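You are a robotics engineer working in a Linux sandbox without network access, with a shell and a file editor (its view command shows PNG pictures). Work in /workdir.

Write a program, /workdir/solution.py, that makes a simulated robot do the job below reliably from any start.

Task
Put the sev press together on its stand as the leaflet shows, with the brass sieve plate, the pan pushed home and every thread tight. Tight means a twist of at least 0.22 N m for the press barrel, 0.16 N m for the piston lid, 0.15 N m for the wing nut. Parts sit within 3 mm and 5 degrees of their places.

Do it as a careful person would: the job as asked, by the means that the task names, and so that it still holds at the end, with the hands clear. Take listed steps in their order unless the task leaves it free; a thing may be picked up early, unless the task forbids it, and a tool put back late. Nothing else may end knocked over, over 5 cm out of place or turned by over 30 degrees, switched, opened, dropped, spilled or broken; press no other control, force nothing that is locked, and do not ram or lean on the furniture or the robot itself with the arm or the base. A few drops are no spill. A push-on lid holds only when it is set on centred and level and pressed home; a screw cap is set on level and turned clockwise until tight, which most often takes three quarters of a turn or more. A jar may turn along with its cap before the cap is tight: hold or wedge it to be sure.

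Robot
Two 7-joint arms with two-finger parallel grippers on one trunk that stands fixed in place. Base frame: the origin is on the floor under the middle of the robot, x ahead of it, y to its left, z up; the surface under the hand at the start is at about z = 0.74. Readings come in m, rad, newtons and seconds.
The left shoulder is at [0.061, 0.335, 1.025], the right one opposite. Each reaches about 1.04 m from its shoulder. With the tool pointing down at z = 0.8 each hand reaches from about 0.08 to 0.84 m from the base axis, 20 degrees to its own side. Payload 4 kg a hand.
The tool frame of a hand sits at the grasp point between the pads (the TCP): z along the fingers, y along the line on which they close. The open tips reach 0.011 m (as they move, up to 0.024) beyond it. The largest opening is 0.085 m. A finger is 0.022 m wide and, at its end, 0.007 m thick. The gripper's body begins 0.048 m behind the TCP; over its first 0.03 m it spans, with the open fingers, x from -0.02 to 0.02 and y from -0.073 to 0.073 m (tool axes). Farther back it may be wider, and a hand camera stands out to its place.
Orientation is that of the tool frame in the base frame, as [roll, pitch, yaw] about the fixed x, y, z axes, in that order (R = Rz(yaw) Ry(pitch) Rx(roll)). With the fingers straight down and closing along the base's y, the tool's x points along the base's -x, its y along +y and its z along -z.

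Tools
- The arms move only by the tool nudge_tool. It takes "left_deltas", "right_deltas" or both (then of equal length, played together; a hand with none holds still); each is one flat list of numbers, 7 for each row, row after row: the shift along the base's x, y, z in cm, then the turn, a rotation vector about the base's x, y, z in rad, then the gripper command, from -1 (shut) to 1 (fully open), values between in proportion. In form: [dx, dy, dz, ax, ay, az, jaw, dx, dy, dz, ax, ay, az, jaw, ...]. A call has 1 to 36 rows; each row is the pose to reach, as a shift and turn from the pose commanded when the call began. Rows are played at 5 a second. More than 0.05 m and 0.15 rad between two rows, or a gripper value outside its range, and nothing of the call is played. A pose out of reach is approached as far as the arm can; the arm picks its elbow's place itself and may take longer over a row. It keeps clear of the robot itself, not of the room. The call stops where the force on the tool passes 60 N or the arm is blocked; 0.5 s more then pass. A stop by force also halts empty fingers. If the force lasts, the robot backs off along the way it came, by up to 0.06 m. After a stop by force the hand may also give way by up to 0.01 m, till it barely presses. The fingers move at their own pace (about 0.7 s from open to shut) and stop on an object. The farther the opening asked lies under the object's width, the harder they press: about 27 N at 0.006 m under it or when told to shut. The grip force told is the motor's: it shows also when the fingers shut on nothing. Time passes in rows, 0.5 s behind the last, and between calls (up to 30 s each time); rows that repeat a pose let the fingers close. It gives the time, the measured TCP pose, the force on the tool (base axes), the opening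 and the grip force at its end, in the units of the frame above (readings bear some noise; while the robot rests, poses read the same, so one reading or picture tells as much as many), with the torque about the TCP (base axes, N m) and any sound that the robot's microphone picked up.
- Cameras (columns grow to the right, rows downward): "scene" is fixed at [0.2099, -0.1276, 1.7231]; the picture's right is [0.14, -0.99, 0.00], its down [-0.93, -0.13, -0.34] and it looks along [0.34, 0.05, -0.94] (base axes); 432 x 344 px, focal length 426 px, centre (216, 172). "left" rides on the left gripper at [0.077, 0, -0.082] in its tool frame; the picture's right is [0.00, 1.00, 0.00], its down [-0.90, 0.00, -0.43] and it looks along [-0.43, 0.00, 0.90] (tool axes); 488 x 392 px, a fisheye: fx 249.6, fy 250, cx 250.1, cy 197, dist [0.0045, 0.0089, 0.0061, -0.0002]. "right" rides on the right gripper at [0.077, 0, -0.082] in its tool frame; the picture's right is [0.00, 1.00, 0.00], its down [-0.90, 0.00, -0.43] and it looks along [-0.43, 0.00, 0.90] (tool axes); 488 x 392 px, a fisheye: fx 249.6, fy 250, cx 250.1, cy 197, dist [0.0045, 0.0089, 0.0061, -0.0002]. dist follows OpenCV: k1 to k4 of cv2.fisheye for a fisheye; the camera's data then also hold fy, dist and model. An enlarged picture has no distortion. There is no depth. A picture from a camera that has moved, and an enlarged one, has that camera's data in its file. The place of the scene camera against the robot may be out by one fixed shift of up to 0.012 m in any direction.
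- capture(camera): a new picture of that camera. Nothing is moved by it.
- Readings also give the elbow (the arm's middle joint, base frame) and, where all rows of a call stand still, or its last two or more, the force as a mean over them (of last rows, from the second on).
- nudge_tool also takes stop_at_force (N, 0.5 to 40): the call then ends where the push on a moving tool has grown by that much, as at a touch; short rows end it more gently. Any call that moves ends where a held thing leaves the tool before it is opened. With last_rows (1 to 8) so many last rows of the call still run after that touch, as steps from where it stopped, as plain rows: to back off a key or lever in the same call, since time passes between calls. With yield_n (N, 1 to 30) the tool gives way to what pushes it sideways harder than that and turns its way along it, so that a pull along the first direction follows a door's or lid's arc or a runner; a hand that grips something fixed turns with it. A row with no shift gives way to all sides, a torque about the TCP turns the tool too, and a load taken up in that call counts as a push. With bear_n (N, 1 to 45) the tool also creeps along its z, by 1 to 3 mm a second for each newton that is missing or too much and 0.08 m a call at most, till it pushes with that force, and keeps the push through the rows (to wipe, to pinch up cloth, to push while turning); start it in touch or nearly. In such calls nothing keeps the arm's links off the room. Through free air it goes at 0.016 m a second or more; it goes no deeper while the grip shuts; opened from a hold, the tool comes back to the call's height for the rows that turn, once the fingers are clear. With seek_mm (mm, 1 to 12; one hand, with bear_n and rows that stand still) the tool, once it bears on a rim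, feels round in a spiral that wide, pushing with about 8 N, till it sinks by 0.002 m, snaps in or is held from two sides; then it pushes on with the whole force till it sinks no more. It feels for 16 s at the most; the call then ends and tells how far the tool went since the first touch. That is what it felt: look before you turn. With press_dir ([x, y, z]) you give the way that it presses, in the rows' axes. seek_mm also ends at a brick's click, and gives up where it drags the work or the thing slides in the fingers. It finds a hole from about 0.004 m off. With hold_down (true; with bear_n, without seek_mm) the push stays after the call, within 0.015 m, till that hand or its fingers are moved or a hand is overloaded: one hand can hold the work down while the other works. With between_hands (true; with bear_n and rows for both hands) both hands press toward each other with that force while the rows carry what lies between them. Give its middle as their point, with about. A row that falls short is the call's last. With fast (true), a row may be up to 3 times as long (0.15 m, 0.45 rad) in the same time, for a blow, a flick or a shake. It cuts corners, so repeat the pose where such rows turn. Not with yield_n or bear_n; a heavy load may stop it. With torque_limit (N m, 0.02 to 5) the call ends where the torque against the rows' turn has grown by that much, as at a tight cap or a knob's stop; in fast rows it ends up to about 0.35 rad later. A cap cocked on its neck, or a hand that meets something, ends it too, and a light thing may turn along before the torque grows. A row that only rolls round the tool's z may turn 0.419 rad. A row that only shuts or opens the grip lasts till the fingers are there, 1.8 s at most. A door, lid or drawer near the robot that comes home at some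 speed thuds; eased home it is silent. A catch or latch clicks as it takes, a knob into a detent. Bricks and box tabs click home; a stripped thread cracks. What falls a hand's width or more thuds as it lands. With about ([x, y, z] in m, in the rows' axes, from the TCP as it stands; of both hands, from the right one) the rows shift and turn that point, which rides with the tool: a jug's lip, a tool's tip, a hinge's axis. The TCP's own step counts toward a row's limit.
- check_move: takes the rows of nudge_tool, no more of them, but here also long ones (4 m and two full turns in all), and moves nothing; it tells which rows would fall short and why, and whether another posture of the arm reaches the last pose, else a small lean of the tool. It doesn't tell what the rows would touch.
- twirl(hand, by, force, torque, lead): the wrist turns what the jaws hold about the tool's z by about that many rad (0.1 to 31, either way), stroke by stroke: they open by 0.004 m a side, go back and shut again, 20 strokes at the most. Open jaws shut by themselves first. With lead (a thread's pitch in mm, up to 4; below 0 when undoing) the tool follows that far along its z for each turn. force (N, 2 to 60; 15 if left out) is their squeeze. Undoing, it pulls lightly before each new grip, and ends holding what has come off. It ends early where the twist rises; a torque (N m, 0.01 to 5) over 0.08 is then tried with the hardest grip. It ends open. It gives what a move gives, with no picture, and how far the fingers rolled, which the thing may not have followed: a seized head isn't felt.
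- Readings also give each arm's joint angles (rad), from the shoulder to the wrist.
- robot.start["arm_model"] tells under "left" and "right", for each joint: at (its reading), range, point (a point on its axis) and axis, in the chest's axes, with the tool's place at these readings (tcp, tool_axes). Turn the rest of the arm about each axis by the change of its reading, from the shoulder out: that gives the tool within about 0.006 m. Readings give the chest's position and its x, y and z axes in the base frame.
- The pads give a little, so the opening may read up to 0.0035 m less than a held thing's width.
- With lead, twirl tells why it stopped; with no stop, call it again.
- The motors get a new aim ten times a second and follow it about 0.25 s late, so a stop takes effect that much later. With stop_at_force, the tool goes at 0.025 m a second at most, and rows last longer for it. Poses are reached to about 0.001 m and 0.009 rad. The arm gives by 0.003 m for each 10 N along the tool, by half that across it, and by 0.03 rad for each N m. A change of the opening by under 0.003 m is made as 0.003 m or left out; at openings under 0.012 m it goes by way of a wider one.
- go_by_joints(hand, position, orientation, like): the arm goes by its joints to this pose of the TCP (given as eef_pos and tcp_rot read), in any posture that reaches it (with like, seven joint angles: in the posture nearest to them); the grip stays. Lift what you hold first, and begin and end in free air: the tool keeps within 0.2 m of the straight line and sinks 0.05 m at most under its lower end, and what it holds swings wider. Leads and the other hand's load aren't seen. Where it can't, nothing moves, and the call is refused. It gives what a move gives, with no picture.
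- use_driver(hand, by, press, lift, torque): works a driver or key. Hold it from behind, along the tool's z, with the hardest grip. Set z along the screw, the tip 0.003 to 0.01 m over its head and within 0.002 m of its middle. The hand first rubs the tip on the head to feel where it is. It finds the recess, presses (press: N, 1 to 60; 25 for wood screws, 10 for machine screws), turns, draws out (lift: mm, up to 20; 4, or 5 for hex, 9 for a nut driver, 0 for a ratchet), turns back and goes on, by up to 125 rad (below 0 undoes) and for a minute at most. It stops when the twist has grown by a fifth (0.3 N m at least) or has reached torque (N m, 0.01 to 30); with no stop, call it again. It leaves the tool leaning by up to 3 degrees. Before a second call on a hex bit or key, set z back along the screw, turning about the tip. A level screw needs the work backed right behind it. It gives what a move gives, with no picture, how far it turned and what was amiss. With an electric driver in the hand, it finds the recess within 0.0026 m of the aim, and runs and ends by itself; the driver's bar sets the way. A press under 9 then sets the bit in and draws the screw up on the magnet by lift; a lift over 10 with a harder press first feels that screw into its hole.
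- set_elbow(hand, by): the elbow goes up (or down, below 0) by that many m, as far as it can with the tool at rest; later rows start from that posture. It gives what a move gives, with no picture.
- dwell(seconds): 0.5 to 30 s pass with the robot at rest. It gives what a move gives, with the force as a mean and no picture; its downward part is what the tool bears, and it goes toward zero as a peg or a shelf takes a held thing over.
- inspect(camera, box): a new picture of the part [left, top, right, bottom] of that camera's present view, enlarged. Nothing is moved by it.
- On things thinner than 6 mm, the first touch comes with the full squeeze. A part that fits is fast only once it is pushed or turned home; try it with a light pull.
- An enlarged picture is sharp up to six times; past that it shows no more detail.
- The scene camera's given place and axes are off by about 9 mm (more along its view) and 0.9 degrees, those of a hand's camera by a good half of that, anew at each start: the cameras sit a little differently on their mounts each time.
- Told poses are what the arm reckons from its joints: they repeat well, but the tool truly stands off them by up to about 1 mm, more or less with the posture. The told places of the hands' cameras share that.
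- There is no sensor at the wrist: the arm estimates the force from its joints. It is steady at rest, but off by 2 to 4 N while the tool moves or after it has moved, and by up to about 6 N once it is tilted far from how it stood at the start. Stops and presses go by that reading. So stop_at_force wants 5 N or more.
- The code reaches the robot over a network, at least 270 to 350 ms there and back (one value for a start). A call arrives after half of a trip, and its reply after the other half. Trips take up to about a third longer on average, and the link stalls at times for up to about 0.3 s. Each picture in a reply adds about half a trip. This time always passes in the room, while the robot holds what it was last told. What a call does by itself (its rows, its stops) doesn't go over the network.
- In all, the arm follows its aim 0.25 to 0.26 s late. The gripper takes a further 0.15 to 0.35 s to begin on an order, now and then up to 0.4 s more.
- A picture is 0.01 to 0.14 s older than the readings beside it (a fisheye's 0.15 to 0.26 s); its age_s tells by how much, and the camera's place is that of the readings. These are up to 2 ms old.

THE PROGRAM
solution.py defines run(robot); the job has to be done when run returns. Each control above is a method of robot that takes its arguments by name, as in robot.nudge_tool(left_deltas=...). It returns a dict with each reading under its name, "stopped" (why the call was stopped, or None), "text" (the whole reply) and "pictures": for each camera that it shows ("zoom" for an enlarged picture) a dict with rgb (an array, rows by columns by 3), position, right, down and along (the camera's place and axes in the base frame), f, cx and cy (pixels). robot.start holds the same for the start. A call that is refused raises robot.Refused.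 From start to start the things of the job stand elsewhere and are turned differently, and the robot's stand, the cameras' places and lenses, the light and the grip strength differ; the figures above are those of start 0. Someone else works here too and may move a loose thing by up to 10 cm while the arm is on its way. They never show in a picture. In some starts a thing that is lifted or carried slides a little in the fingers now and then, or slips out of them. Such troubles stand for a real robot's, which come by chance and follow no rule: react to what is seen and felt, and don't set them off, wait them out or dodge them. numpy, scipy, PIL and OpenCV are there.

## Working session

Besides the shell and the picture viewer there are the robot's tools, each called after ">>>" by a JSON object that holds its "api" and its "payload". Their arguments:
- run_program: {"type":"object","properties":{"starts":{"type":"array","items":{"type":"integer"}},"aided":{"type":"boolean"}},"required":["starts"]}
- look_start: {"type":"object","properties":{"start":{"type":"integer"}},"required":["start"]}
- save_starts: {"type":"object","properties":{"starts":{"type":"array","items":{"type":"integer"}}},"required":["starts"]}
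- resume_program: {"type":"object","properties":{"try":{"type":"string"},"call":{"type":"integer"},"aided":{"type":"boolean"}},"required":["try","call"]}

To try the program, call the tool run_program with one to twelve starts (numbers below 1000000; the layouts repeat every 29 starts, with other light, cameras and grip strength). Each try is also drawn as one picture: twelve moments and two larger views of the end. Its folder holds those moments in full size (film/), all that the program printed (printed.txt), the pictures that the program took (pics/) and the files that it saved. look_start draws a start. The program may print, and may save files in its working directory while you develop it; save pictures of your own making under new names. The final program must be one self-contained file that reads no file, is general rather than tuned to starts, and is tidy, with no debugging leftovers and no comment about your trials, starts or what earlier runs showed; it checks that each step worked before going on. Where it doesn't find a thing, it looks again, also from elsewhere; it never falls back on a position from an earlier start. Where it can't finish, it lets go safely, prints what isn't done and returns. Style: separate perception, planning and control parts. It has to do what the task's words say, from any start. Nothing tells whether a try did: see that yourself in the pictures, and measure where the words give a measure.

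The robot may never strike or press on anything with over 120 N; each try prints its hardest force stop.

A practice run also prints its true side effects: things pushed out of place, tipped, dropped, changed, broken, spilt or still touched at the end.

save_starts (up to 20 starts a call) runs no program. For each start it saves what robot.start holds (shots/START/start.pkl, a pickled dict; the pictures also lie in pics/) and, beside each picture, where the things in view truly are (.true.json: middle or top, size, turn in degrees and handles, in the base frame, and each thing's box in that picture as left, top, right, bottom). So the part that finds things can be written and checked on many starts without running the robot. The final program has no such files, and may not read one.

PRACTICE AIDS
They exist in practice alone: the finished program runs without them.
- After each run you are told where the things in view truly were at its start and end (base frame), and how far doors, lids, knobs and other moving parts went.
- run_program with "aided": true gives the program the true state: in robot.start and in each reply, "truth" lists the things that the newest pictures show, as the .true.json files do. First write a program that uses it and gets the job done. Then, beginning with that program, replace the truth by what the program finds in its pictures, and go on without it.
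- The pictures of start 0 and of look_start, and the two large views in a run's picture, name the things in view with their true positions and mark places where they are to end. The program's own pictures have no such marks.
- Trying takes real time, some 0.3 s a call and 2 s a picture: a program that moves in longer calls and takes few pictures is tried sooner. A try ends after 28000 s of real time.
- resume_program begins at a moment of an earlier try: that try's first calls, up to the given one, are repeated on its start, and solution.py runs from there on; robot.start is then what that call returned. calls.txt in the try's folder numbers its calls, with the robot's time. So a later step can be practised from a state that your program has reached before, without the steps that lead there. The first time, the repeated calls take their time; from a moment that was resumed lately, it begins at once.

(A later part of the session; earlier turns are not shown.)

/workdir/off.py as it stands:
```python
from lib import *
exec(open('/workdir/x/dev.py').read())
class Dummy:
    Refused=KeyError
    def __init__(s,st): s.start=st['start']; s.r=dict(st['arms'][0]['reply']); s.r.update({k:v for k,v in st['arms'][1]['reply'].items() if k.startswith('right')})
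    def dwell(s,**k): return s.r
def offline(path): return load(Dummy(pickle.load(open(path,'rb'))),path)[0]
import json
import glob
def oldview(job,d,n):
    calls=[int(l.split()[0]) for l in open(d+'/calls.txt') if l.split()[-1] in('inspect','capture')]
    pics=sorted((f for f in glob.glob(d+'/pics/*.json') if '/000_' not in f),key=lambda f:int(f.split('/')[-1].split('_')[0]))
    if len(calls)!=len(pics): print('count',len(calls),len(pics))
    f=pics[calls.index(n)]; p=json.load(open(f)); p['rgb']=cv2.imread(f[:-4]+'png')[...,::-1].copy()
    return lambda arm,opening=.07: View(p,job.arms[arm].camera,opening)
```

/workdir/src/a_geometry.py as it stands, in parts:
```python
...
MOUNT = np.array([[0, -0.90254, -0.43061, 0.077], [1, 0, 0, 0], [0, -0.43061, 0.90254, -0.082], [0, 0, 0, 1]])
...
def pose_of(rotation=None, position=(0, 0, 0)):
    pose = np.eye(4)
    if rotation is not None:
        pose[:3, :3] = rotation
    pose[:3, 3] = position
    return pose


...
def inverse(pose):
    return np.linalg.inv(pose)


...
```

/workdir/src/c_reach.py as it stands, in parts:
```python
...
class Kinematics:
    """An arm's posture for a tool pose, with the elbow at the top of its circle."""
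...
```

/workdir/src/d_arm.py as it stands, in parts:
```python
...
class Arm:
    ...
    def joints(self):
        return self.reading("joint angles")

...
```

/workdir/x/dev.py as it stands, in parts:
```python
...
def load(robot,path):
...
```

```bash
cd /workdir && cat src/c_tasks.py
```

```text
SLANTS = (35, 45, 55, 65, 90, 115, 125, 135, 145, 180)
APPROACH = 0.045
ASIDE = -1
LAYOVERS = {"cup": (180,), "barrel": (90,), "lid": (90,), "crank": (90,), "wing nut": (90, 145)}


@dataclass
class Pinch:
    """A family of pinches (mm, degrees): the heading of the closing line, the width along it and a
    point on it; the tool's leans about it; how far the tips may reach past the point; the greatest
    lean with which the part can be fitted; how far the tips are pressed onto the floor, if they
    have to touch it. A gentle pinch is for an edge so thin that a full squeeze would ride over it."""
    bearing: float
    width: float
    point: tuple
    leans: tuple
    depths: tuple
    fit_lean: float = -1
    cost: float = 0.0
    press: float = 0.0
    gentle: bool = False


PINCHES = {
    "pan": [Pinch(0, 3.4, (51.7, 0, 32), (0, 15, 30), (12, 8, 4), 30)],
    "cup": [Pinch(90, 58.1, (0, 0, 19), (0, 15, 30), (6, 4, 2), 30),
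            Pinch(65, 58.1, (0, 0, 19), (0, 15), (6, 4), 15, 0.3),
            Pinch(115, 58.1, (0, 0, 19), (0, 15), (6, 4), 15, 0.3),
            Pinch(90, 58.1, (0, 0, 14), (35, 45), (8, 4), cost=0.3),
            Pinch(90, 58.1, (0, 0, 9), (135, 180), (6, 4), cost=0.3)],
    "sieve plate": [Pinch(0, 49.4, (0, 0, 1.35), (0, 12, 24), (3.5, 2.6), 24),
                    Pinch(0, 49.4, (0, 0, 1.35), (0,), (0.7,), 0, 1.0, press=1.0, gentle=True)],
    "barrel": [Pinch(0, 50.0, (0, 0, 55), (0,), (16, 8), 0),
               Pinch(0, 50.0, (0, 0, 40), SLANTS, (12, 6)),
               Pinch(0, 50.0, (0, 0, 58), SLANTS[:5], (10,), cost=0.4),
               Pinch(0, 50.0, (0, 0, 20), SLANTS[2:], (10,), cost=0.4)],
    "lid": [Pinch(0, 59.4, (0, 0, 17), (0,), (3,), 0),
            Pinch(0, 59.4, (0, 0, 13.6), SLANTS, (10, 7, 4))],
    "crank": [Pinch(90, 19.6, (0, 0, 5.5), (0, 15, 30), (3.5, 1.5, -0.5), 30),
              Pinch(0, 17.4, (62, 0, 23), (0, *SLANTS), (7, 4), cost=0.3),
              Pinch(90, 17.4, (62, 0, 23), (0, 20), (10,), cost=0.5)],
    "wing nut": [Pinch(0, 35.6, (0, 0, 13), (0, 15), (9, 5), 15),
                 Pinch(0, 35.6, (0, 0, 14), (45, 135, 150, 180), (5,), cost=0.5),
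                 Pinch(0, 35.4, (0, 0, 15), (120,), (3.5,), press=0.6),
                 *[Pinch(roll, 35.4, (0, 0, 15), (80, 90), (6,), press=0.6) for roll in (0, 9, -9, 17, -17)]],
}


@dataclass(eq=False)
class Grasp:
    """A pinch: the tool's pose in the thing's frame and the width between the pads. A rough one
    serves only to put the thing aside, as the thing may turn in the fingers."""
    tool: np.ndarray
    width: float
    cost: float
    fits: bool = False
    press: float = 0.0
    gentle: bool = False
    rough: bool = False

    def at(self, poses):
        """The tool's poses on the thing; a little high where the floor is to be found by touch."""
        return shift(z=0.8 * MM * (self.press > 0)) @ poses @ self.tool


def contact_length(shape, tool, width):
    """The length over which the shorter of the two pads touches the shape, were it a little off."""
    x, y, z = apply(inverse(tool), shape.points).T
    under = (np.abs(x) < 0.010) & (np.abs(tip_reach(width) - 0.0195 - z) < 0.018)
    touches = [under & (side * y > width / 2 - 0.8 * MM) for side in (1, -1)]
    return min(np.hypot(np.ptp(x[touch]), np.ptp(z[touch])) if touch.any() else 0.0 for touch in touches)


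def fingers_clear(shape, tool, width):
    return gap_between((finger_shape(width + 0.004), tool), (shape, np.eye(4)), MM) > 0.6 * MM


@functools.lru_cache(maxsize=None)
def grasps_of(thing):
    grasps = []
    for pinch in PINCHES[thing.name]:
        bearing, width = np.radians(pinch.bearing), pinch.width * MM
        for lean, depth in itertools.product({side * lean for lean in pinch.leans for side in (1, -1)}, pinch.depths):
            tool = (shift(*np.array(pinch.point) * MM) @ turn(level(bearing) * np.radians(lean))
                    @ turn(Z * (bearing + np.pi / 2)) @ DOWN @ shift(z=depth * MM - tip_reach(width)))
            length = 5 * MM if pinch.press else contact_length(thing.shape, tool, width)
            if length > 1.2 * MM and fingers_clear(thing.shape, tool, width):
                fits = abs(lean) <= pinch.fit_lean
                cost = pinch.cost + 2 * MM / length + 0.025 * (max(pinch.depths) - depth) + 0.01 * abs(lean) * fits
                for side in (tool, tool @ turn(Z * np.pi)):
                    blocks_view = fits and apply(inverse(side), thing.shape.centre)[0] > 0.015 and thing.name == "crank"
                    grasps.append(Grasp(side, width, cost + 0.6 * blocks_view, fits, pinch.press * MM, pinch.gentle))
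    return grasps


def rough_grasps(thing):
    """Pinches from above for a thing as it lies, the better the more squarely the pads meet it."""
    points = apply(thing.pose, thing.shape.points) - thing.centre
    grasps = []
    for bearing, lean in itertools.product(np.arange(18) * np.pi / 18, (0, 0.3, -0.3)):
        axes = turn(Z * bearing) @ DOWN @ turn(Y * lean)
        x, y, z = (points @ axes[:3, :3]).T
        found = []
        for offset, tip in itertools.product(np.arange(x.min(), x.max(), 0.003),
                                             np.arange(z.max() - MM, z.min() + 0.004, -0.002)):
            firm = (np.abs(x - offset) < 0.0095) & (z < tip - 0.002) & (z > tip - 0.035)
            near = (np.abs(x - offset) < 0.0125) & (z < tip + MM)
            if firm.sum() < 8 or np.ptp(y[near]) > WIDEST - 0.012:
                continue
            pads = [np.column_stack([x, z])[firm & (side * y > (side * y[firm]).max() - 0.7 * MM)] for side in (1, -1)]
            skew = np.linalg.norm(pads[0][:, None] - pads[1], axis=-1).min() / max(np.ptp(y[firm]), MM)
            margin = tip - max(pad[:, 1].min() for pad in pads)
            slope = np.ptp(y[near]) - np.ptp(y[firm])
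            cost = 3 * skew + 150 * slope + 25 * abs(offset) + 0.003 / min(margin, 0.01)
            if cost < 3:
                found.append((cost, offset, tip, (y[near].max() + y[near].min()) / 2, np.ptp(y[near])))
        for cost, offset, tip, middle, width in sorted(found)[:6]:
            tool = inverse(thing.pose) @ shift(*thing.centre) @ axes @ shift(offset, middle, tip - tip_reach(width))
            if fingers_clear(thing.shape, tool, width):
                grasps += [Grasp(tool @ turn(Z * flip), width, 0.5 + cost, rough=True) for flip in (0, np.pi)]
    return grasps


@dataclass
class Move:
    """Which arm takes a thing, how, and the poses along which the thing is then set down."""
    arm: object
    grasp: Grasp
    source: np.ndarray
    opening: float
    way: np.ndarray
    cost: float


def lowest_point(tools, opening):
    return (tools[..., 2, :3] @ hand_shape(opening).corners.T).min(axis=-1) + tools[..., 2, 3]


def posture_cost(kinematics, tools, width, back=APPROACH, least_slack=0.002):
    """What it costs to have the tool at each pose and to back off from it: infinite out of reach
    or in the table."""
    slack = np.minimum(kinematics.slack(tools), kinematics.slack(tools @ shift(z=-back)) + 0.003)
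    cost = (12 * np.maximum(0.03 - slack, 0) + 0.04 * np.abs(kinematics.roll(tools))
            + 0.6 * (1 + tools[..., 2, 2]) ** 2 + 0.5 * np.abs(tools[..., 2, 1]))
    return np.where((slack > least_slack) & (lowest_point(tools, width) > TABLE + 0.4 * MM), cost, np.inf)


def stroke_cost(kinematics, strokes, width, least_slack=0.002):
    """The same for rows of poses, which count as infinite where the wrist would have to unwind."""
    smooth = np.abs(np.diff(kinematics.roll(strokes), axis=1)).max(axis=1) < 2
    return np.where(smooth, posture_cost(kinematics, strokes, width, 0.0, least_slack).max(axis=1), np.inf)


@dataclass
class Surroundings:
    """What a hand has to mind: floors, which the fingers may come very near, other obstacles, the
    table's front edge, and the tool poses at which a pinch has missed."""
    arms: list
    floors: list
    obstacles: list
    edge: float
    misses: list

    @property
    def best_spot(self):
        return np.array([max(self.edge + 0.18, 0.4), 0.0])

    def mistrust(self, tools):
        """What it costs that pinches like these have missed before: infinite after two misses."""
        offsets = (inverse(miss) @ tools for miss in self.misses)
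        count = sum((np.linalg.norm(offset[:, :3, 3], axis=1) < 0.006) & (np.abs(offset[:, 1, 1]) > 0.85)
                    & (offset[:, 2, 2] > 0.99) for offset in offsets)
        return np.where(count > 1, np.inf, 2.0 * count)

    def crowding(self, arm, tools, opening):
        """What it costs to have the hand at these poses: infinite where it is too near to things."""
        hands = [(hand_shape(opening), tool) for tool in tools]
        forearms = [arm.kinematics.forearm(tools[k]) for k in {0, len(tools) - 1}]
        parked = [(hand_shape(WIDEST), other.rest) for other in self.arms if other is not arm]
        gap = 3 * clearance(hands, self.floors, 0.003)
        gap = clearance(hands, self.obstacles + parked, gap, floor=0)
        gap = clearance(forearms, self.floors + self.obstacles + parked, gap + 0.006) - 0.006
        return 1.5 * (1 - gap / 0.009) ** 2 if gap > 1.2 * MM else np.inf

    def best_stroke(self, strokes, opening, prices=0.0):
        """The arm and the row of tool poses that suit best, or None."""
        strokes = np.array(strokes)
        options = [(cost, arm, stroke) for arm in self.arms
                   for cost, stroke in zip(stroke_cost(arm.kinematics, strokes, opening, -0.003) + prices, strokes)]
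        least, best = np.inf, None
        for cost, arm, stroke in sorted(options, key=lambda option: option[0]):
            if cost < least:
                cost += self.crowding(arm, stroke, opening)
                if cost < least:
                    least, best = cost, (arm, stroke)
        return best

    def free_spots(self, radius, headroom):
        """Spots with so much room round them, and higher up with so much for a hand."""
        disc = Shape([tube(radius / MM, (1, 90), PAPER), tube(max(radius, headroom) / MM, (90, 260), PAPER)], 8.0)
        spots = [shift(*(self.best_spot + (x, 0.08 * k)), TABLE) for x in (-0.05, 0, 0.05) for k in range(-5, 6)]
        return [spot for spot in spots if clearance([(disc, spot)], self.floors + self.obstacles, floor=0) > 0]


def rested(thing, pose):
    """The pose into which a thing rocks when it is let go on the table."""
    if angle_between(pose[:3, 2], Z) < thing.rock + 0.1:
        pose = turn(swing(pose[:3, 2], Z), apply(pose, thing.shape.centre)) @ pose
    pose = laid_flat(thing, pose)
    return shift(z=TABLE - thing.shape.lowest(pose)) @ pose


class Planner:
    """Finds how to bring one thing to its seat, setting it down on the way where it must.

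    Each of the ways is a row of poses that ends at the seat. stops counts the set-downs of a plan;
    with ASIDE the thing is merely put on a free spot as it lies.
    """

    def __init__(self, thing, room, ways=()):
        self.thing, self.room, self.ways = thing, room, np.array(ways)
        self.known = {}

    def next_move(self):
        """The first move of the shortest plan, and how often that plan sets the thing down."""
        for stops in range(4 if self.seat_in_reach() else 0):
            move = self.move(self.thing.pose, stops)
            if move:
                return move, stops
        return None, None

    def seat_in_reach(self):
        return len(self.ways) and any(self.recall(self.delivery, arm, grasp, 0)[1] is not None
                                      for arm in self.room.arms for grasp in grasps_of(self.thing) if grasp.fits)

    def recall(self, method, *arguments):
        key = (method.__name__, *(a.tobytes() if isinstance(a, np.ndarray) else a for a in arguments))
            self.known[key] = method(*arguments)

    def stagings(self, stops, bearing):
        """Ways down onto free spots of the table: upright at the last stop, also lying before. A thing
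        that rights itself may be let go tipped about the pinch, which runs along the bearing. A thing
        that is put aside stays as it lies, unless a small turn rights it; a crank that is upside down
        is let go leaning, so that it comes to lie on its side."""
        thing = self.thing
        tilts = {0.0, thing.rock, *np.radians(LAYOVERS.get(thing.name, ()) * (stops > 1))}
        rests = [turn(X * tilt) @ turn(-Z * bearing) for tilt in sorted(tilts | {-tilt for tilt in tilts}, key=abs)]
        if stops == ASIDE:
            righting = swing(thing.pose[:3, 2], Z)
            excess = np.linalg.norm(righting) - thing.rock
            turns = [unit(righting) * excess * (0 < excess < 0.6)]
            if thing.name == "crank" and thing.pose[2, 2] < -0.7:
                turns = [lean * level(heading(thing.pose[:, 0])) for lean in (0.65, -0.65)]
            rests = [turn(rotvec) @ pose_of(thing.pose[:3, :3]) for rotvec in turns]
        rests = [rest @ shift(*-thing.shape.centre) for rest in rests]
        spots = self.room.free_spots(thing.shape.radius + 0.03, 0.095 * (stops == ASIDE))
        poses = [spot @ turn(Z * k * np.pi / 6) @ shift(z=-thing.shape.lowest(rest)) @ rest
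                 for rest in rests for spot in spots for k in range(12)]
        return np.array([[shift(z=0.025) @ pose, pose] for pose in poses]).reshape(-1, 2, 4, 4)

    def access(self, arm, grasp, pose, outward=(0.0, 0.015, 0.03, APPROACH)):
        """The cost and the opening with which the hand can come at, or leave, the thing."""
        tool = grasp.at(pose)
        best, closed = (np.inf, None), self.room.crowding(arm, [tool], grasp.width)
        for extra, penalty in ((0.022, 0.0), (0.013, 0.15), (0.008, 0.5)):
            if closed + penalty < best[0]:
                opening = min(grasp.width + extra, WIDEST)
                cost = self.room.crowding(arm, [tool @ shift(z=-back) for back in outward], opening)
                best = min(best, (max(cost, closed) + penalty, opening), key=lambda entry: entry[0])
        return best

    def way_costs(self, arm, grasp, stops):
        """The ways for this grasp and what each costs. Where the hand would meet the table first, a
        thing that rocks is let go a little higher."""
        bearing = round(wrap(heading(grasp.tool[:, 1]), np.pi), 2) if self.thing.rock and stops > 0 else 0
        ways = self.recall(self.stagings, stops, bearing).copy() if stops else self.ways
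        prices = 0.0
        if stops:
            ends = ways[:, -1]
            most = 0.005 * (stops > 1 and self.thing.rock > 0)
            drops = np.clip(TABLE + MM - lowest_point(ends @ grasp.tool, grasp.width), 0, most)
            ends[:, 2, 3] += drops
            remote = np.linalg.norm(ends[:, :2, 3] - self.room.best_spot, axis=1)
            prices = 0.5 * (remote + np.abs(ends[:, 2, 1] * ends[:, 2, 2])) + 50 * drops
        tools = ways @ grasp.tool
        tools = np.concatenate([tools, tools[:, -1:] @ shift(z=-min(APPROACH, self.thing.shape.radius))], axis=1)
        return ways, stroke_cost(arm.kinematics, tools, grasp.width) + prices

    def delivery(self, arm, grasp, stops):
        """The cost and the way of setting the thing down from this grasp so that the plan can go on."""
        ways, costs = self.recall(self.way_costs, arm, grasp, stops)
        best = (np.inf, None)
        for k in np.argsort(costs)[:40]:
            if costs[k] >= best[0] - 0.25:
                break
            cost = costs[k] + max(self.room.crowding(arm, ways[k] @ grasp.tool, grasp.width),
                                  self.access(arm, grasp, ways[k][-1], (0.0, APPROACH))[0])
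            if cost < best[0] and stops > 0:
                onward = self.recall(self.move, rested(self.thing, ways[k][-1]), stops - 1)
                cost = cost + 0.1 * onward.cost if onward else np.inf
            best = min(best, (cost, ways[k]), key=lambda entry: entry[0])
        return best

    def move(self, pose, stops):
        """The cheapest move from this pose in a plan with so many stops, or None."""
        sources = pose[None] if stops == ASIDE else self.thing.twins(pose)
        grasps = rough_grasps(self.thing) if stops == ASIDE else grasps_of(self.thing)
        options = []
        for arm, grasp in itertools.product(self.room.arms, grasps):
            if stops or grasp.fits:
                tools = grasp.at(sources)
                costs = posture_cost(arm.kinematics, tools, grasp.width) + grasp.cost + self.room.mistrust(tools)
                if grasp.press:
                    costs[(np.abs(tools[:, 2, 1]) > 0.08) | (tools[:, 2, 2] > -0.95)] = np.inf
                if np.isfinite(costs).any():
                    onward = self.recall(self.way_costs, arm, grasp, stops)[1].min(initial=np.inf)
                    options += [(cost + onward, cost, arm, grasp, source) for cost, source in zip(costs, sources)]
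        best = None
        for bound, cost, arm, grasp, source in sorted(options, key=lambda option: option[0]):
            limit = best.cost - 0.15 if best else np.inf
            if bound >= limit:
                break
            access, opening = self.recall(self.access, arm, grasp, source)
            if bound + access < limit:
                onward, way = self.recall(self.delivery, arm, grasp, stops)
                if cost + access + onward < limit:
                    best = Move(arm, grasp, source, opening, way, cost + access + onward)
        return best


@dataclass
class Seat:
    """Where a part goes, in mm over its base's origin: at the end, when it is merely set on, and
    when it is lined up above; with the turns (degrees) in which it may go on."""
    base: str
    final: float
    stop: float
    hover: float
    turns: tuple = tuple(range(0, 360, 15))


SEATS = {"cup": Seat("stand", 56.3, 56.3, 86, (90, 270)),
         "sieve plate": Seat("cup", 8, 31, 40),
         "barrel": Seat("cup", 10.5, 17, 36),
         "lid": Seat("barrel", 57.3, 63.3, 87.5),
         "crank": Seat("lid", 58, 58, 93, (0, 90, 180, 270)),
         "wing nut": Seat("lid", 69, 75, 87)}
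PAN_HOME = shift(0.008, 0, 0.0075)
HIGHEST_WORK = 0.245
DRAG_LEANS = (0, 0.3, -0.3, 0.55, -0.55)


def ways_down(seat, base):
    return [[base @ shift(z=height * MM) @ turn(Z * np.radians(angle)) for height in (seat.hover, seat.stop)]
            for angle in seat.turns]


def along_lugs(ways, stand):
    """Of the crank's ways, those that leave it near the line of the cup's lugs, where its weight
    does least to tip the press."""
    return [way for way in ways if abs(way[-1][:3, 0] @ stand[:3, 1]) > 0.68]


def pan_ways(pan, stand, others):
    """Clear ways in under the ring, from level to nose first, that end a little short of home."""
    ways = []
    for pitch in np.radians((0, 18, 35)):
        outside = 50 + 18 * np.sin(pitch)
        noses = ((outside, 82, 1), (outside, 13, 1), (25, 12.5, 0.9), (0, 10.5, 0.62), (-25, 9.5, 0.28), (-32, 9, 0))
        way = [stand @ shift(x * MM, 0, z * MM) @ turn(-Y * pitch * share) @ shift(0.05) for x, z, share in noses]
        if clearance([(pan, pose) for pose in way], others) > 0.002:
            ways.append(way)
    return ways


def pushes(home):
    """Strokes in which the side of the shut fingers pushes the pan home by its tab."""
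    strokes = []
    for lean, tilt, flip in itertools.product((0, 0.17, 0.35), (0, 0.3, -0.3), (0, np.pi)):
        below = 0.016 if lean or tilt else 0.032
        tool = (shift(0.0534, 0, 0.042) @ turn(-Y * lean) @ turn(X * tilt, (0, 0, -0.008))
                @ shift(0.011, 0, tip_reach(0) - below) @ turn(Z * flip) @ DOWN)
        strokes.append([home @ shift(x, 0, z) @ tool for x, z in ((0.02, 0.04), (0.02, 0), (0, 0))])
    return strokes


def plunges(place, height, opening, back, leans=(0,)):
    """Strokes that bring the fingertips down the axis of a place to a height, in any turn."""
    tools = [place @ shift(z=height) @ turn(Z * angle) @ DOWN @ turn(Y * lean) @ shift(z=-tip_reach(opening))
             for angle in np.arange(12) * np.pi / 6 for lean in leans]
    return [[tool @ shift(z=-back), tool] for tool in tools]


def stand_shift(stand, arms, others, enough):
    """A short clear slide of the stand that brings its top well into reach; zero if there is
    enough slack already."""
    def slack(step):
        tool = shift(*(stand.pose[:3, 3] + step + HIGHEST_WORK * Z)) @ DOWN
        return min(0.012, max(arm.kinematics.slack(tool, any_roll=True) for arm in arms))

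    stay = np.zeros(3)
    steps = [length * level(np.pi + angle) for length in (0.02, 0.03, 0.04, 0.049)
             for angle in (0, 0.15, -0.15, 0.3, -0.3, 0.45, -0.45, 0.7, -0.7, 1.0, -1.0)]
    room = min(0.005, clearance([stand.body], others, floor=0) - MM)
    steps = [step for step in steps if slack(stay) < min(enough, slack(step))
             and clearance([(stand.shape, shift(*step) @ stand.pose)], others, floor=0) > room]
    return max(steps, key=slack, default=stay)


def drags(stand, step):
    """Strokes that take the stand by its ring and slide it, and prices for leaning and for how they
    would twist it."""
    strokes, prices = [], []
    for angle, lean, flip in itertools.product(np.radians((0, 25, -25, 180, 155, -155)), DRAG_LEANS, (1, -1)):
        hold = stand @ shift(*((0.0362 - 0.002 * abs(lean)) * level(angle) + 0.061 * Z)) @ turn(Z * angle)
        tool = hold @ turn(X * lean) @ turn(Z * flip * np.pi / 2) @ DOWN @ shift(z=-0.015 - 0.005 * abs(lean))
        strokes.append([tool @ shift(z=-0.04), tool, shift(*step) @ tool])
        prices.append(20 * abs(np.cross(hold[:3, 3] - apply(stand, 0.02 * X), unit(step))[2]) + 3 * abs(lean))
    return strokes, np.array(prices)
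```

```bash
cd /workdir && cat > t39.py <<'EOF'
from off import *
P=builtins.print
d='/workdir/runs/088_start142'
calls=[int(l.split()[0]) for l in open(d+'/calls.txt') if l.split()[-1] in('inspect','capture')]
pics=sorted((f for f in glob.glob(d+'/pics/*.json') if '/000_' not in f),key=lambda f:int(f.split('/')[-1].split('_')[0]))
st=pickle.load(open('/workdir/shots/142/start.pkl','rb'))
K=Kinematics(st['arm_model']['right'],st['chest position'])
P(st['arm_model']['right']['range'])
for n,f in zip(calls,pics):
    if 250<n<380:
        p=json.load(open(f))
        if 'zoom' in f:
            P(n,'zoom',np.round(p['position'],3),np.round(p['along'],2)); continue
        cam=pose_of(np.column_stack([p['right'],p['down'],p['along']]),np.array(p['position']))
        tool=cam@inverse(MOUNT)
        P(n,f.split('_')[-1],tool[:3,3].round(3),tool[:3,2].round(2),tool[:3,0].round(2),np.round(K.joints(tool),2))
EOF
python t39.py; grep -n "MOUNT" src/a_geometry.py src/a_things.py src/b_view.py | head
```

```text
[[-3.05433, 3.05433], [-2.19911, 2.19911], [-3.05433, 3.05433], [0.03491, 2.53073], [-3.05433, 3.05433], [-2.04204, 2.04204], [-3.05433, 3.05433]]
252 zoom [0.678 0.138 0.902] [-0.41  0.12 -0.91]
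257 zoom [ 0.64  -0.036  0.949] [-0.34  0.27 -0.9 ]
259 zoom [ 0.697 -0.071  0.936] [-0.33  0.26 -0.91]
270 zoom [ 0.763 -0.072  0.972] [-0.42 -0.11 -0.9 ]
272 zoom [ 0.761 -0.261  0.971] [-0.41  0.11 -0.9 ]
278 right.json [ 0.666 -0.193  0.813] [ 0.52  0.48 -0.71] [0.52 0.48 0.7 ] [-0.02  0.81  0.    1.87 -1.85  0.53  2.49]
291 zoom [ 0.664 -0.196  0.925] [ 0.24  0.22 -0.94]
299 zoom [0.528 0.015 0.976] [ 0.31 -0.3  -0.9 ]
301 zoom [0.71  0.072 0.984] [-0.31 -0.3  -0.9 ]
304 zoom [ 0.735 -0.058  0.97 ] [-0.37 -0.21 -0.9 ]
307 zoom [ 0.781 -0.238  0.971] [-0.43  0.   -0.9 ]
313 right.json [ 0.664 -0.191  0.813] [ 0.52  0.48 -0.71] [0.52 0.48 0.71] [-0.02  0.81  0.    1.88 -1.88  0.54  2.51]
326 zoom [ 0.661 -0.193  0.926] [ 0.25  0.23 -0.94]
346 zoom [ 0.401 -0.117  0.815] [-0.    0.94 -0.33]
354 zoom [ 0.504 -0.049  0.977] [-0.41 -0.11 -0.9 ]
src/a_geometry.py:25:MOUNT = np.array([[0, -0.90254, -0.43061, 0.077], [1, 0, 0, 0], [0, -0.43061, 0.90254, -0.082], [0, 0, 0, 1]])
src/b_view.py:23:        self.drift += (apply(tool, MOUNT[:3, 3]) - picture["position"] - self.drift) / self.count
src/b_view.py:62:        return shift(*self.camera.drift) @ self.told @ inverse(MOUNT)
```

```bash
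cd /workdir && cat build.py ed.py && grep -h "set_e" runs/090_start14*/joints.txt | cut -c1-170 | head -20; grep -n "unflip" runs/*/log.txt | cut -c1-220 | head -30
```

```text
import sys,glob,re
src=''.join(open(p).read() for p in sorted(glob.glob('/workdir/src/*.py')))
if len(sys.argv)==1: src=''.join(l for l in src.splitlines(True) if not re.match(r'\s*dbg[.(]',l))
for tail in sys.argv[1:]: src+='\n\n'+open(tail).read()
open('/workdir/solution.py','w').write(src)
print(len(src.splitlines()),'lines')
def sub(f,a,b,n=1):
    f='/workdir/src/'+f if '/' not in f else f
    s=open(f).read(); assert s.count(a)>=1,(f,a); assert n==0 or s.count(a)==n,(f,a,s.count(a)); open(f,'w').write(s.replace(a,b))
def between(f,a,b,new):
    f='/workdir/src/'+f if '/' not in f else f
    s=open(f).read(); i=s.index(a); j=s.index(b,i) if b else len(s); open(f,'w').write(s[:i]+new+s[j:])
19 r set_e 0 J [ 0.23  0.86 -0.04  1.06 -0.16  1.13  1.12] N [ 0.25  0.86  0.    1.06 -0.2   1.13  1.14] de 0.01 p [ 0.67 -0.12  0.89] z [ 0.06  0.2  -0.98]
67 r set_e 0 J [ 0.1   1.    0.4   0.81 -0.34  1.38 -0.6 ] N [-0.03  0.99  0.    0.8   0.    1.35 -0.75] de 0.04 p [ 0.72 -0.35  0.88] z [ 0. -0. -1.]
92 r set_e 0 J [ 0.28  0.61  0.31  1.58 -0.22  0.98 -1.48] N [ 0.08  0.61  0.    1.57  0.    0.96 -1.66] de 0.04 p [ 0.56 -0.29  0.88] z [ 0. -0. -1.]
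131 l set_e 0 J [ 0.44  0.77 -0.36  1.37  0.09  0.84  0.71] N [ 0.64  0.74  0.    1.38 -0.25  0.85  0.95] de 0.06 p [ 0.51 -0.08  0.87] z [ 0.03 -0.26 -0.97]
157 r set_e 0 J [ 0.59  0.79  0.23  1.2  -0.18  1.17 -2.19] N [ 0.48  0.79  0.    1.2  -0.    1.16 -2.31] de 0.03 p [ 0.58 -0.06  0.89] z [ 0.  0. -1.]
170 l set_e 0 J [-0.04  0.87 -0.2   1.3  -0.12  0.89  1.27] N [ 0.07  0.85  0.    1.31 -0.31  0.91  1.4 ] de 0.04 p [0.66 0.22 0.83] z [ 0.07 -0.25 -0.97]
224 r set_e 0 J [-0.21  0.94 -0.26  1.25 -0.54  0.61  0.88] N [-0.07  0.92  0.    1.26 -0.84  0.7   1.06] de 0.05 p [ 0.78 -0.23  0.86] z [ 0.41  0.45 -0.79]
226 r set_e 0 J [-0.15  0.98 -0.15  1.28 -0.74  0.59  1.05] N [-0.07  0.97  0.    1.28 -0.91  0.65  1.15] de 0.03 p [ 0.78 -0.23  0.82] z [ 0.41  0.45 -0.79]
299 r set_e 0 J [-0.4   0.86 -0.19  1.66 -1.52  0.44  1.86] N [-0.28  0.85  0.    1.67 -1.6   0.56  1.86] de 0.04 p [ 0.74 -0.35  0.84] z [ 0.63  0.38 -0.68]
21 r set_e 0 J [ 0.59  0.85 -0.1   1.02  0.26  1.16  2.14] N [0.63 0.85 0.   1.02 0.17 1.15 2.19] de 0.02 p [0.62 0.02 0.91] z [ 0.19 -0.05 -0.98]
41 l set_e 0 J [ 0.47  0.86 -0.34  1.04  0.45  1.18  2.05] N [0.62 0.83 0.   1.05 0.17 1.14 2.2 ] de 0.05 p [ 0.62 -0.01  0.91] z [ 0.19  0.06 -0.98]
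72 r set_e 0 J [ 0.32  0.7   0.31  1.36 -0.16  1.3   0.26] N [0.15 0.69 0.   1.35 0.02 1.29 0.11] de 0.04 p [ 0.54 -0.27  0.9 ] z [-0.19 -0.05 -0.98]
75 r set_e 0 J [ 0.52  0.48  0.59  1.88 -0.35  0.88 -1.07] N [ 0.1   0.44  0.    1.87 -0.    0.84 -1.41] de 0.08 p [ 0.47 -0.29  0.88] z [-0.  0. -1.]
83 r set_e 0 J [ 0.82  0.96 -0.18  0.86  0.15  1.33  1.92] N [ 0.89  0.94  0.    0.87 -0.    1.33  1.99] de 0.03 p [0.47 0.17 0.89] z [ 0.  0. -1.]
91 r set_e 0 J [ 0.13  0.79  0.44  1.22 -0.32  1.2  -0.74] N [-0.09  0.76  0.    1.21  0.01  1.16 -0.96] de 0.06 p [ 0.64 -0.39  0.9 ] z [ 0.   -0.01 -1.  ]
94 r set_e 0 J [ 0.38  0.65  0.36  1.54 -0.26  1.   -0.73] N [ 0.16  0.64  0.    1.53 -0.    0.98 -0.94] de 0.05 p [ 0.56 -0.25  0.88] z [-0.  0. -1.]
97 r set_e 0 J [ 0.1   0.39  0.15  2.01 -0.08  0.74 -1.21] N [-0.01  0.39  0.    2.01  0.01  0.74 -1.3 ] de 0.01 p [ 0.43 -0.34  0.87] z [-0. -0. -1.]
113 r set_e 0 J [ 0.48  0.83 -0.16  1.11  0.12  1.21  1.19] N [ 0.57  0.82  0.    1.12 -0.01  1.2   1.27] de 0.03 p [ 0.57 -0.01  0.89] z [ 0.    0.01 -1.  ]
122 l set_e 0 J [ 0.24  0.77  0.25  1.4  -0.2   1.   -1.51] N [ 0.1   0.76  0.    1.4  -0.    0.98 -1.66] de 0.03 p [0.61 0.28 0.84] z [-0.  0. -1.]
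235 r set_e 0 J [-0.3   0.83 -0.28  1.67 -1.12  0.58  1.73] N [-0.12  0.8   0.    1.68 -1.31  0.75  1.82] de 0.06 p [ 0.67 -0.2   0.86] z [ 0.39  0.61 -0.69]
runs/076_start121/log.txt:1:2 unflip [ 0.4  -0.11  1.11] [ 0.17  1.44 -2.45  1.25 -1.87 -1.76  2.94] [0.47 0.28 1.08]
runs/076_start121/log.txt:2:3 unflip [ 0.42 -0.11  1.11] [ 0.17  1.43 -2.44  1.18 -1.86 -1.78  3.  ] [0.47 0.28 1.09]
runs/077_start121/log.txt:1:2 unflip [ 0.4  -0.11  1.11] [ 0.17  1.44 -2.45  1.25 -1.87 -1.76  2.94] [0.47 0.28 1.08]
runs/077_start121/log.txt:2:3 unflip [ 0.42 -0.11  1.11] [ 0.17  1.43 -2.44  1.18 -1.86 -1.78  3.  ] [0.47 0.28 1.09]
runs/077_start121/log.txt:3:4 unflip [ 0.54 -0.19  1.47] [ 0.28  1.5  -2.67  1.18 -1.6  -0.6   2.93] [0.47 0.23 1.06]
runs/078_start121/log.txt:1:4 unflip [ 0.63 -0.04  1.33] [-0.47  1.11 -1.87  1.38 -2.51 -0.4   0.84] [0.39 0.51 1.22]
runs/078_start121/log.txt:2:5 unflip [ 0.63 -0.04  1.33] [-0.47  1.11 -1.87  1.38 -2.51 -0.4   0.84] [0.39 0.51 1.22]
runs/078_start121/log.txt:3:7 unflip [0.42 0.07 1.11] [-0.52  0.86 -1.49  1.39 -3.04 -1.37  1.3 ] [0.33 0.5  1.3 ]
runs/080_start121/log.txt:1:3 unflip [0.42 0.07 1.19] [-0.41  1.   -1.9   1.16 -2.72 -1.63  0.93] [0.38 0.48 1.26]
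runs/080_start121/log.txt:2:4 unflip [ 0.6  -0.04  1.42] [-0.39  1.04 -1.98  1.17 -2.58 -0.59  0.83] [0.39 0.48 1.24]
runs/080_start121/log.txt:3:5 unflip [0.71 0.16 1.64] [-0.43  0.97 -1.86  1.17 -2.68  0.52  0.8 ] [0.37 0.48 1.27]
runs/080_start121/log.txt:4:6 unflip [0.56 0.05 1.64] [-0.45  0.89 -1.7   1.16 -1.54  0.66  0.85] [0.34 0.48 1.3 ]
runs/080_start121/log.txt:5:7 unflip [ 0.57 -0.04  1.47] [-0.46  0.71 -1.38  1.17 -0.96  0.7   1.42] [0.3  0.46 1.35]
runs/080_start121/log.txt:6:8 unflip [ 0.57 -0.04  1.47] [ 0.    0.4  -0.25  1.19 -1.7   1.19  1.56] [0.22 0.34 1.41]
runs/081_start121/log.txt:1:3 unflip [ 0.42 -0.11  1.19] [ 0.22  1.25 -2.46  0.94 -1.9  -1.86  3.05] [0.45 0.26 1.16]
runs/081_start121/log.txt:2:4 unflip [ 0.53 -0.21  1.5 ] [ 0.33  1.31 -2.72  0.94 -1.61 -0.83  3.  ] [0.45 0.21 1.14]
runs/081_start121/log.txt:3:5 unflip [0.64 0.05 1.7 ] [ 0.1   1.13 -2.1   0.93 -2.13  0.72  2.87] [0.44 0.31 1.21]
runs/081_start121/log.txt:4:6 unflip [ 0.45 -0.03  1.69] [ 0.04  0.98 -1.74  0.92 -1.49  0.94  2.96] [0.41 0.33 1.26]
runs/081_start121/log.txt:5:7 unflip [ 0.41 -0.17  1.55] [ 0.06  1.06 -1.93  0.93 -0.32  0.72  3.07] [0.42 0.32 1.24]
runs/081_start121/log.txt:6:8 unflip [ 0.41 -0.17  1.55] [ 0.06  1.06 -1.93  0.94 -0.33  0.72  3.07] [0.43 0.32 1.23]
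runs/082_start121/log.txt:1:3 unflip [0.42 0.38 1.1 ] [-1.1   0.39 -1.38  1.53 -2.76 -1.54  2.86] [0.12 0.47 1.42]
runs/082_start121/log.txt:2:4 unflip [0.67 0.3  1.25] [-1.1   0.59 -1.66  1.52 -2.25 -0.68  2.49] [0.15 0.54 1.38]
runs/082_start121/log.txt:3:5 unflip [0.68 0.3  1.55] [-0.93  0.23 -1.    1.53 -2.59  0.61  2.44] [0.11 0.41 1.44]
runs/082_start121/log.txt:4:6 unflip [0.66 0.18 1.38] [-0.88  0.22 -0.92  1.54 -1.37  0.64  2.5 ] [0.11 0.4  1.44]
runs/082_start121/log.txt:5:7 unflip [0.66 0.32 1.22] [-0.67  0.17 -0.64  1.54 -0.29  0.62  2.68] [0.11 0.38 1.44]
runs/082_start121/log.txt:6:7 unflip [0.66 0.32 1.22] [-0.67  0.17 -0.64  1.54 -0.29  0.62  2.68] [0.11 0.38 1.44]
runs/083_start121/log.txt:1:5 unflip [ 0.42 -0.11  1.19] [ 0.07  1.08 -1.98  0.92 -2.38 -1.62  0.18] [0.43 0.32 1.23]
runs/083_start121/log.txt:2:6 unflip [ 0.56 -0.22  1.45] [ 0.1   1.13 -2.09  0.93 -2.2  -0.6   0.09] [0.44 0.31 1.21]
runs/083_start121/log.txt:3:7 unflip [ 0.67 -0.02  1.66] [ 0.04  1.02 -1.83  0.93 -2.4   0.57  0.02] [0.42 0.33 1.25]
runs/083_start121/log.txt:4:8 unflip [ 0.51 -0.11  1.65] [ 0.02  0.89 -1.51  0.92 -1.58  0.76  0.09] [0.38 0.34 1.3 ]
```

```bash
cd /workdir && for r in 072 073 074 075 076 077 078 079 080 081 082 083; do for d in runs/${r}_*; do echo "== $d"; uniq -c $d/printed.txt | head -6 | cut -c1-330; done; done 2>/dev/null | head -90
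```

```text
== runs/072_start121
      1 clock: 887.9
      1 left_eef_pos: [0.4015, -0.1079, 0.8548]
      1 left_tcp_rot: [2.604, -0.607, -1.281]
      1 left_contact_force: [0.7, -0.9, -2.9]
      1 left_ft_torque: [0.34, 0.26, -0.09]
      1 left_opening: 0.0587
== runs/073_start121
      1 {'eef_pos': [0.4045, 0.0942, 0.8286], 'tcp_rot': [3.138, 0.787, 1.044], 'contact_force': [-0.7, -0.7, 1.2], 'ft_torque': [0.45, -0.1, 0.15], 'opening': 0.0815, 'grasp_force': 0.1, 'joint angles': [-0.567, 1.271, -1.25, 1.805, -2.653, -0.876, 1.407], 'elbow': [0.3921, 0.5532, 1.155], "joints allow a turn about the tool's 
== runs/074_start121
      1 {'eef_pos': [0.4202, 0.3799, 1.0594], 'tcp_rot': [-3.142, 0.002, 0.0], 'contact_force': [0.9, 0.3, 0.6], 'mean force': [0.9, 0.35, 0.48], 'ft_torque': [-0.08, 0.26, -0.13], 'opening': 0.0815, 'grasp_force': 0.0, 'joint angles': [-1.002, 0.302, -1.127, 1.641, -2.864, -1.377, 2.979], 'elbow': [0.117, 0.436, 1.428], "joints
== runs/075_*
== runs/076_start121
      1 2 unflip [ 0.4  -0.11  1.11] [ 0.17  1.44 -2.45  1.25 -1.87 -1.76  2.94] [0.47 0.28 1.08]
      1 3 unflip [ 0.42 -0.11  1.11] [ 0.17  1.43 -2.44  1.18 -1.86 -1.78  3.  ] [0.47 0.28 1.09]
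      1  2
      1 right_grasp_force: 0.0
      1 right_joint angles: [0.202, 0.136, 0.398, 1.677, -0.051, 1.34, 0.208]
      1 right_elbow: [0.1189, -0.324, 1.4409]
== runs/077_start121
      1 2 unflip [ 0.4  -0.11  1.11] [ 0.17  1.44 -2.45  1.25 -1.87 -1.76  2.94] [0.47 0.28 1.08]
      1 3 unflip [ 0.42 -0.11  1.11] [ 0.17  1.43 -2.44  1.18 -1.86 -1.78  3.  ] [0.47 0.28 1.09]
      1 4 unflip [ 0.54 -0.19  1.47] [ 0.28  1.5  -2.67  1.18 -1.6  -0.6   2.93] [0.47 0.23 1.06]
      1  ight_grasp_force: 0.1
      1 right_joint angles: [0.202, 0.136, 0.398, 1.677, -0.051, 1.34, 0.208]
      1 right_elbow: [0.1189, -0.324, 1.4409]
== runs/078_start121
      1 4 unflip [ 0.63 -0.04  1.33] [-0.47  1.11 -1.87  1.38 -2.51 -0.4   0.84] [0.39 0.51 1.22]
      1 5 unflip [ 0.63 -0.04  1.33] [-0.47  1.11 -1.87  1.38 -2.51 -0.4   0.84] [0.39 0.51 1.22]
      1 7 unflip [0.42 0.07 1.11] [-0.52  0.86 -1.49  1.39 -3.04 -1.37  1.3 ] [0.33 0.5  1.3 ]
      1  1.3]
      1 right_ft_torque: [-0.24, 0.03, 0.01]
      1 right_opening: 0.0742
== runs/079_start121
      1 lifted [0.42 0.07 1.11] [-0.49  1.06 -1.78  1.38 -2.74 -1.44  1.03] [0.37 0.51 1.24]
      1 0 rest 0 it found no way there; nothing moved
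      1 0 rest 0.5 it found no way there; nothing moved
      1 0 rest 0.8 it found no way there; nothing moved
      1 0 rest 1.0 it found no way there; nothing moved
      1 0 here 0 it found no way there; nothing moved
== runs/080_start121
      1 3 unflip [0.42 0.07 1.19] [-0.41  1.   -1.9   1.16 -2.72 -1.63  0.93] [0.38 0.48 1.26]
      1 4 unflip [ 0.6  -0.04  1.42] [-0.39  1.04 -1.98  1.17 -2.58 -0.59  0.83] [0.39 0.48 1.24]
      1 5 unflip [0.71 0.16 1.64] [-0.43  0.97 -1.86  1.17 -2.68  0.52  0.8 ] [0.37 0.48 1.27]
      1 6 unflip [0.56 0.05 1.64] [-0.45  0.89 -1.7   1.16 -1.54  0.66  0.85] [0.34 0.48 1.3 ]
      1 7 unflip [ 0.57 -0.04  1.47] [-0.46  0.71 -1.38  1.17 -0.96  0.7   1.42] [0.3  0.46 1.35]
      1 8 unflip [ 0.57 -0.04  1.47] [ 0.    0.4  -0.25  1.19 -1.7   1.19  1.56] [0.22 0.34 1.41]
== runs/081_start121
      1 3 unflip [ 0.42 -0.11  1.19] [ 0.22  1.25 -2.46  0.94 -1.9  -1.86  3.05] [0.45 0.26 1.16]
      1 4 unflip [ 0.53 -0.21  1.5 ] [ 0.33  1.31 -2.72  0.94 -1.61 -0.83  3.  ] [0.45 0.21 1.14]
      1 5 unflip [0.64 0.05 1.7 ] [ 0.1   1.13 -2.1   0.93 -2.13  0.72  2.87] [0.44 0.31 1.21]
      1 6 unflip [ 0.45 -0.03  1.69] [ 0.04  0.98 -1.74  0.92 -1.49  0.94  2.96] [0.41 0.33 1.26]
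      1 7 unflip [ 0.41 -0.17  1.55] [ 0.06  1.06 -1.93  0.93 -0.32  0.72  3.07] [0.42 0.32 1.24]
      1 8 unflip [ 0.41 -0.17  1.55] [ 0.06  1.06 -1.93  0.94 -0.33  0.72  3.07] [0.43 0.32 1.23]
== runs/082_start121
      1 3 unflip [0.42 0.38 1.1 ] [-1.1   0.39 -1.38  1.53 -2.76 -1.54  2.86] [0.12 0.47 1.42]
      1 4 unflip [0.67 0.3  1.25] [-1.1   0.59 -1.66  1.52 -2.25 -0.68  2.49] [0.15 0.54 1.38]
      1 5 unflip [0.68 0.3  1.55] [-0.93  0.23 -1.    1.53 -2.59  0.61  2.44] [0.11 0.41 1.44]
      1 6 unflip [0.66 0.18 1.38] [-0.88  0.22 -0.92  1.54 -1.37  0.64  2.5 ] [0.11 0.4  1.44]
      2 7 unflip [0.66 0.32 1.22] [-0.67  0.17 -0.64  1.54 -0.29  0.62  2.68] [0.11 0.38 1.44]
      1  [ 0.15   0.321 -0.274  1.44   0.086  1.389 -0.426] [0.4702 0.1809 1.06  ] 0.0815
== runs/083_start121
      1 5 unflip [ 0.42 -0.11  1.19] [ 0.07  1.08 -1.98  0.92 -2.38 -1.62  0.18] [0.43 0.32 1.23]
      1 6 unflip [ 0.56 -0.22  1.45] [ 0.1   1.13 -2.09  0.93 -2.2  -0.6   0.09] [0.44 0.31 1.21]
      1 7 unflip [ 0.67 -0.02  1.66] [ 0.04  1.02 -1.83  0.93 -2.4   0.57  0.02] [0.42 0.33 1.25]
      1 8 unflip [ 0.51 -0.11  1.65] [ 0.02  0.89 -1.51  0.92 -1.58  0.76  0.09] [0.38 0.34 1.3 ]
      1 9 unflip [ 0.5  -0.21  1.5 ] [ 0.05  0.75 -1.16  0.93 -1.08  0.77  0.58] [0.34 0.33 1.34]
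      1 10 unflip [ 0.5  -0.21  1.5 ] [ 0.33  0.57 -0.32  0.94 -1.69  1.09  0.65] [0.27 0.26 1.38]
```

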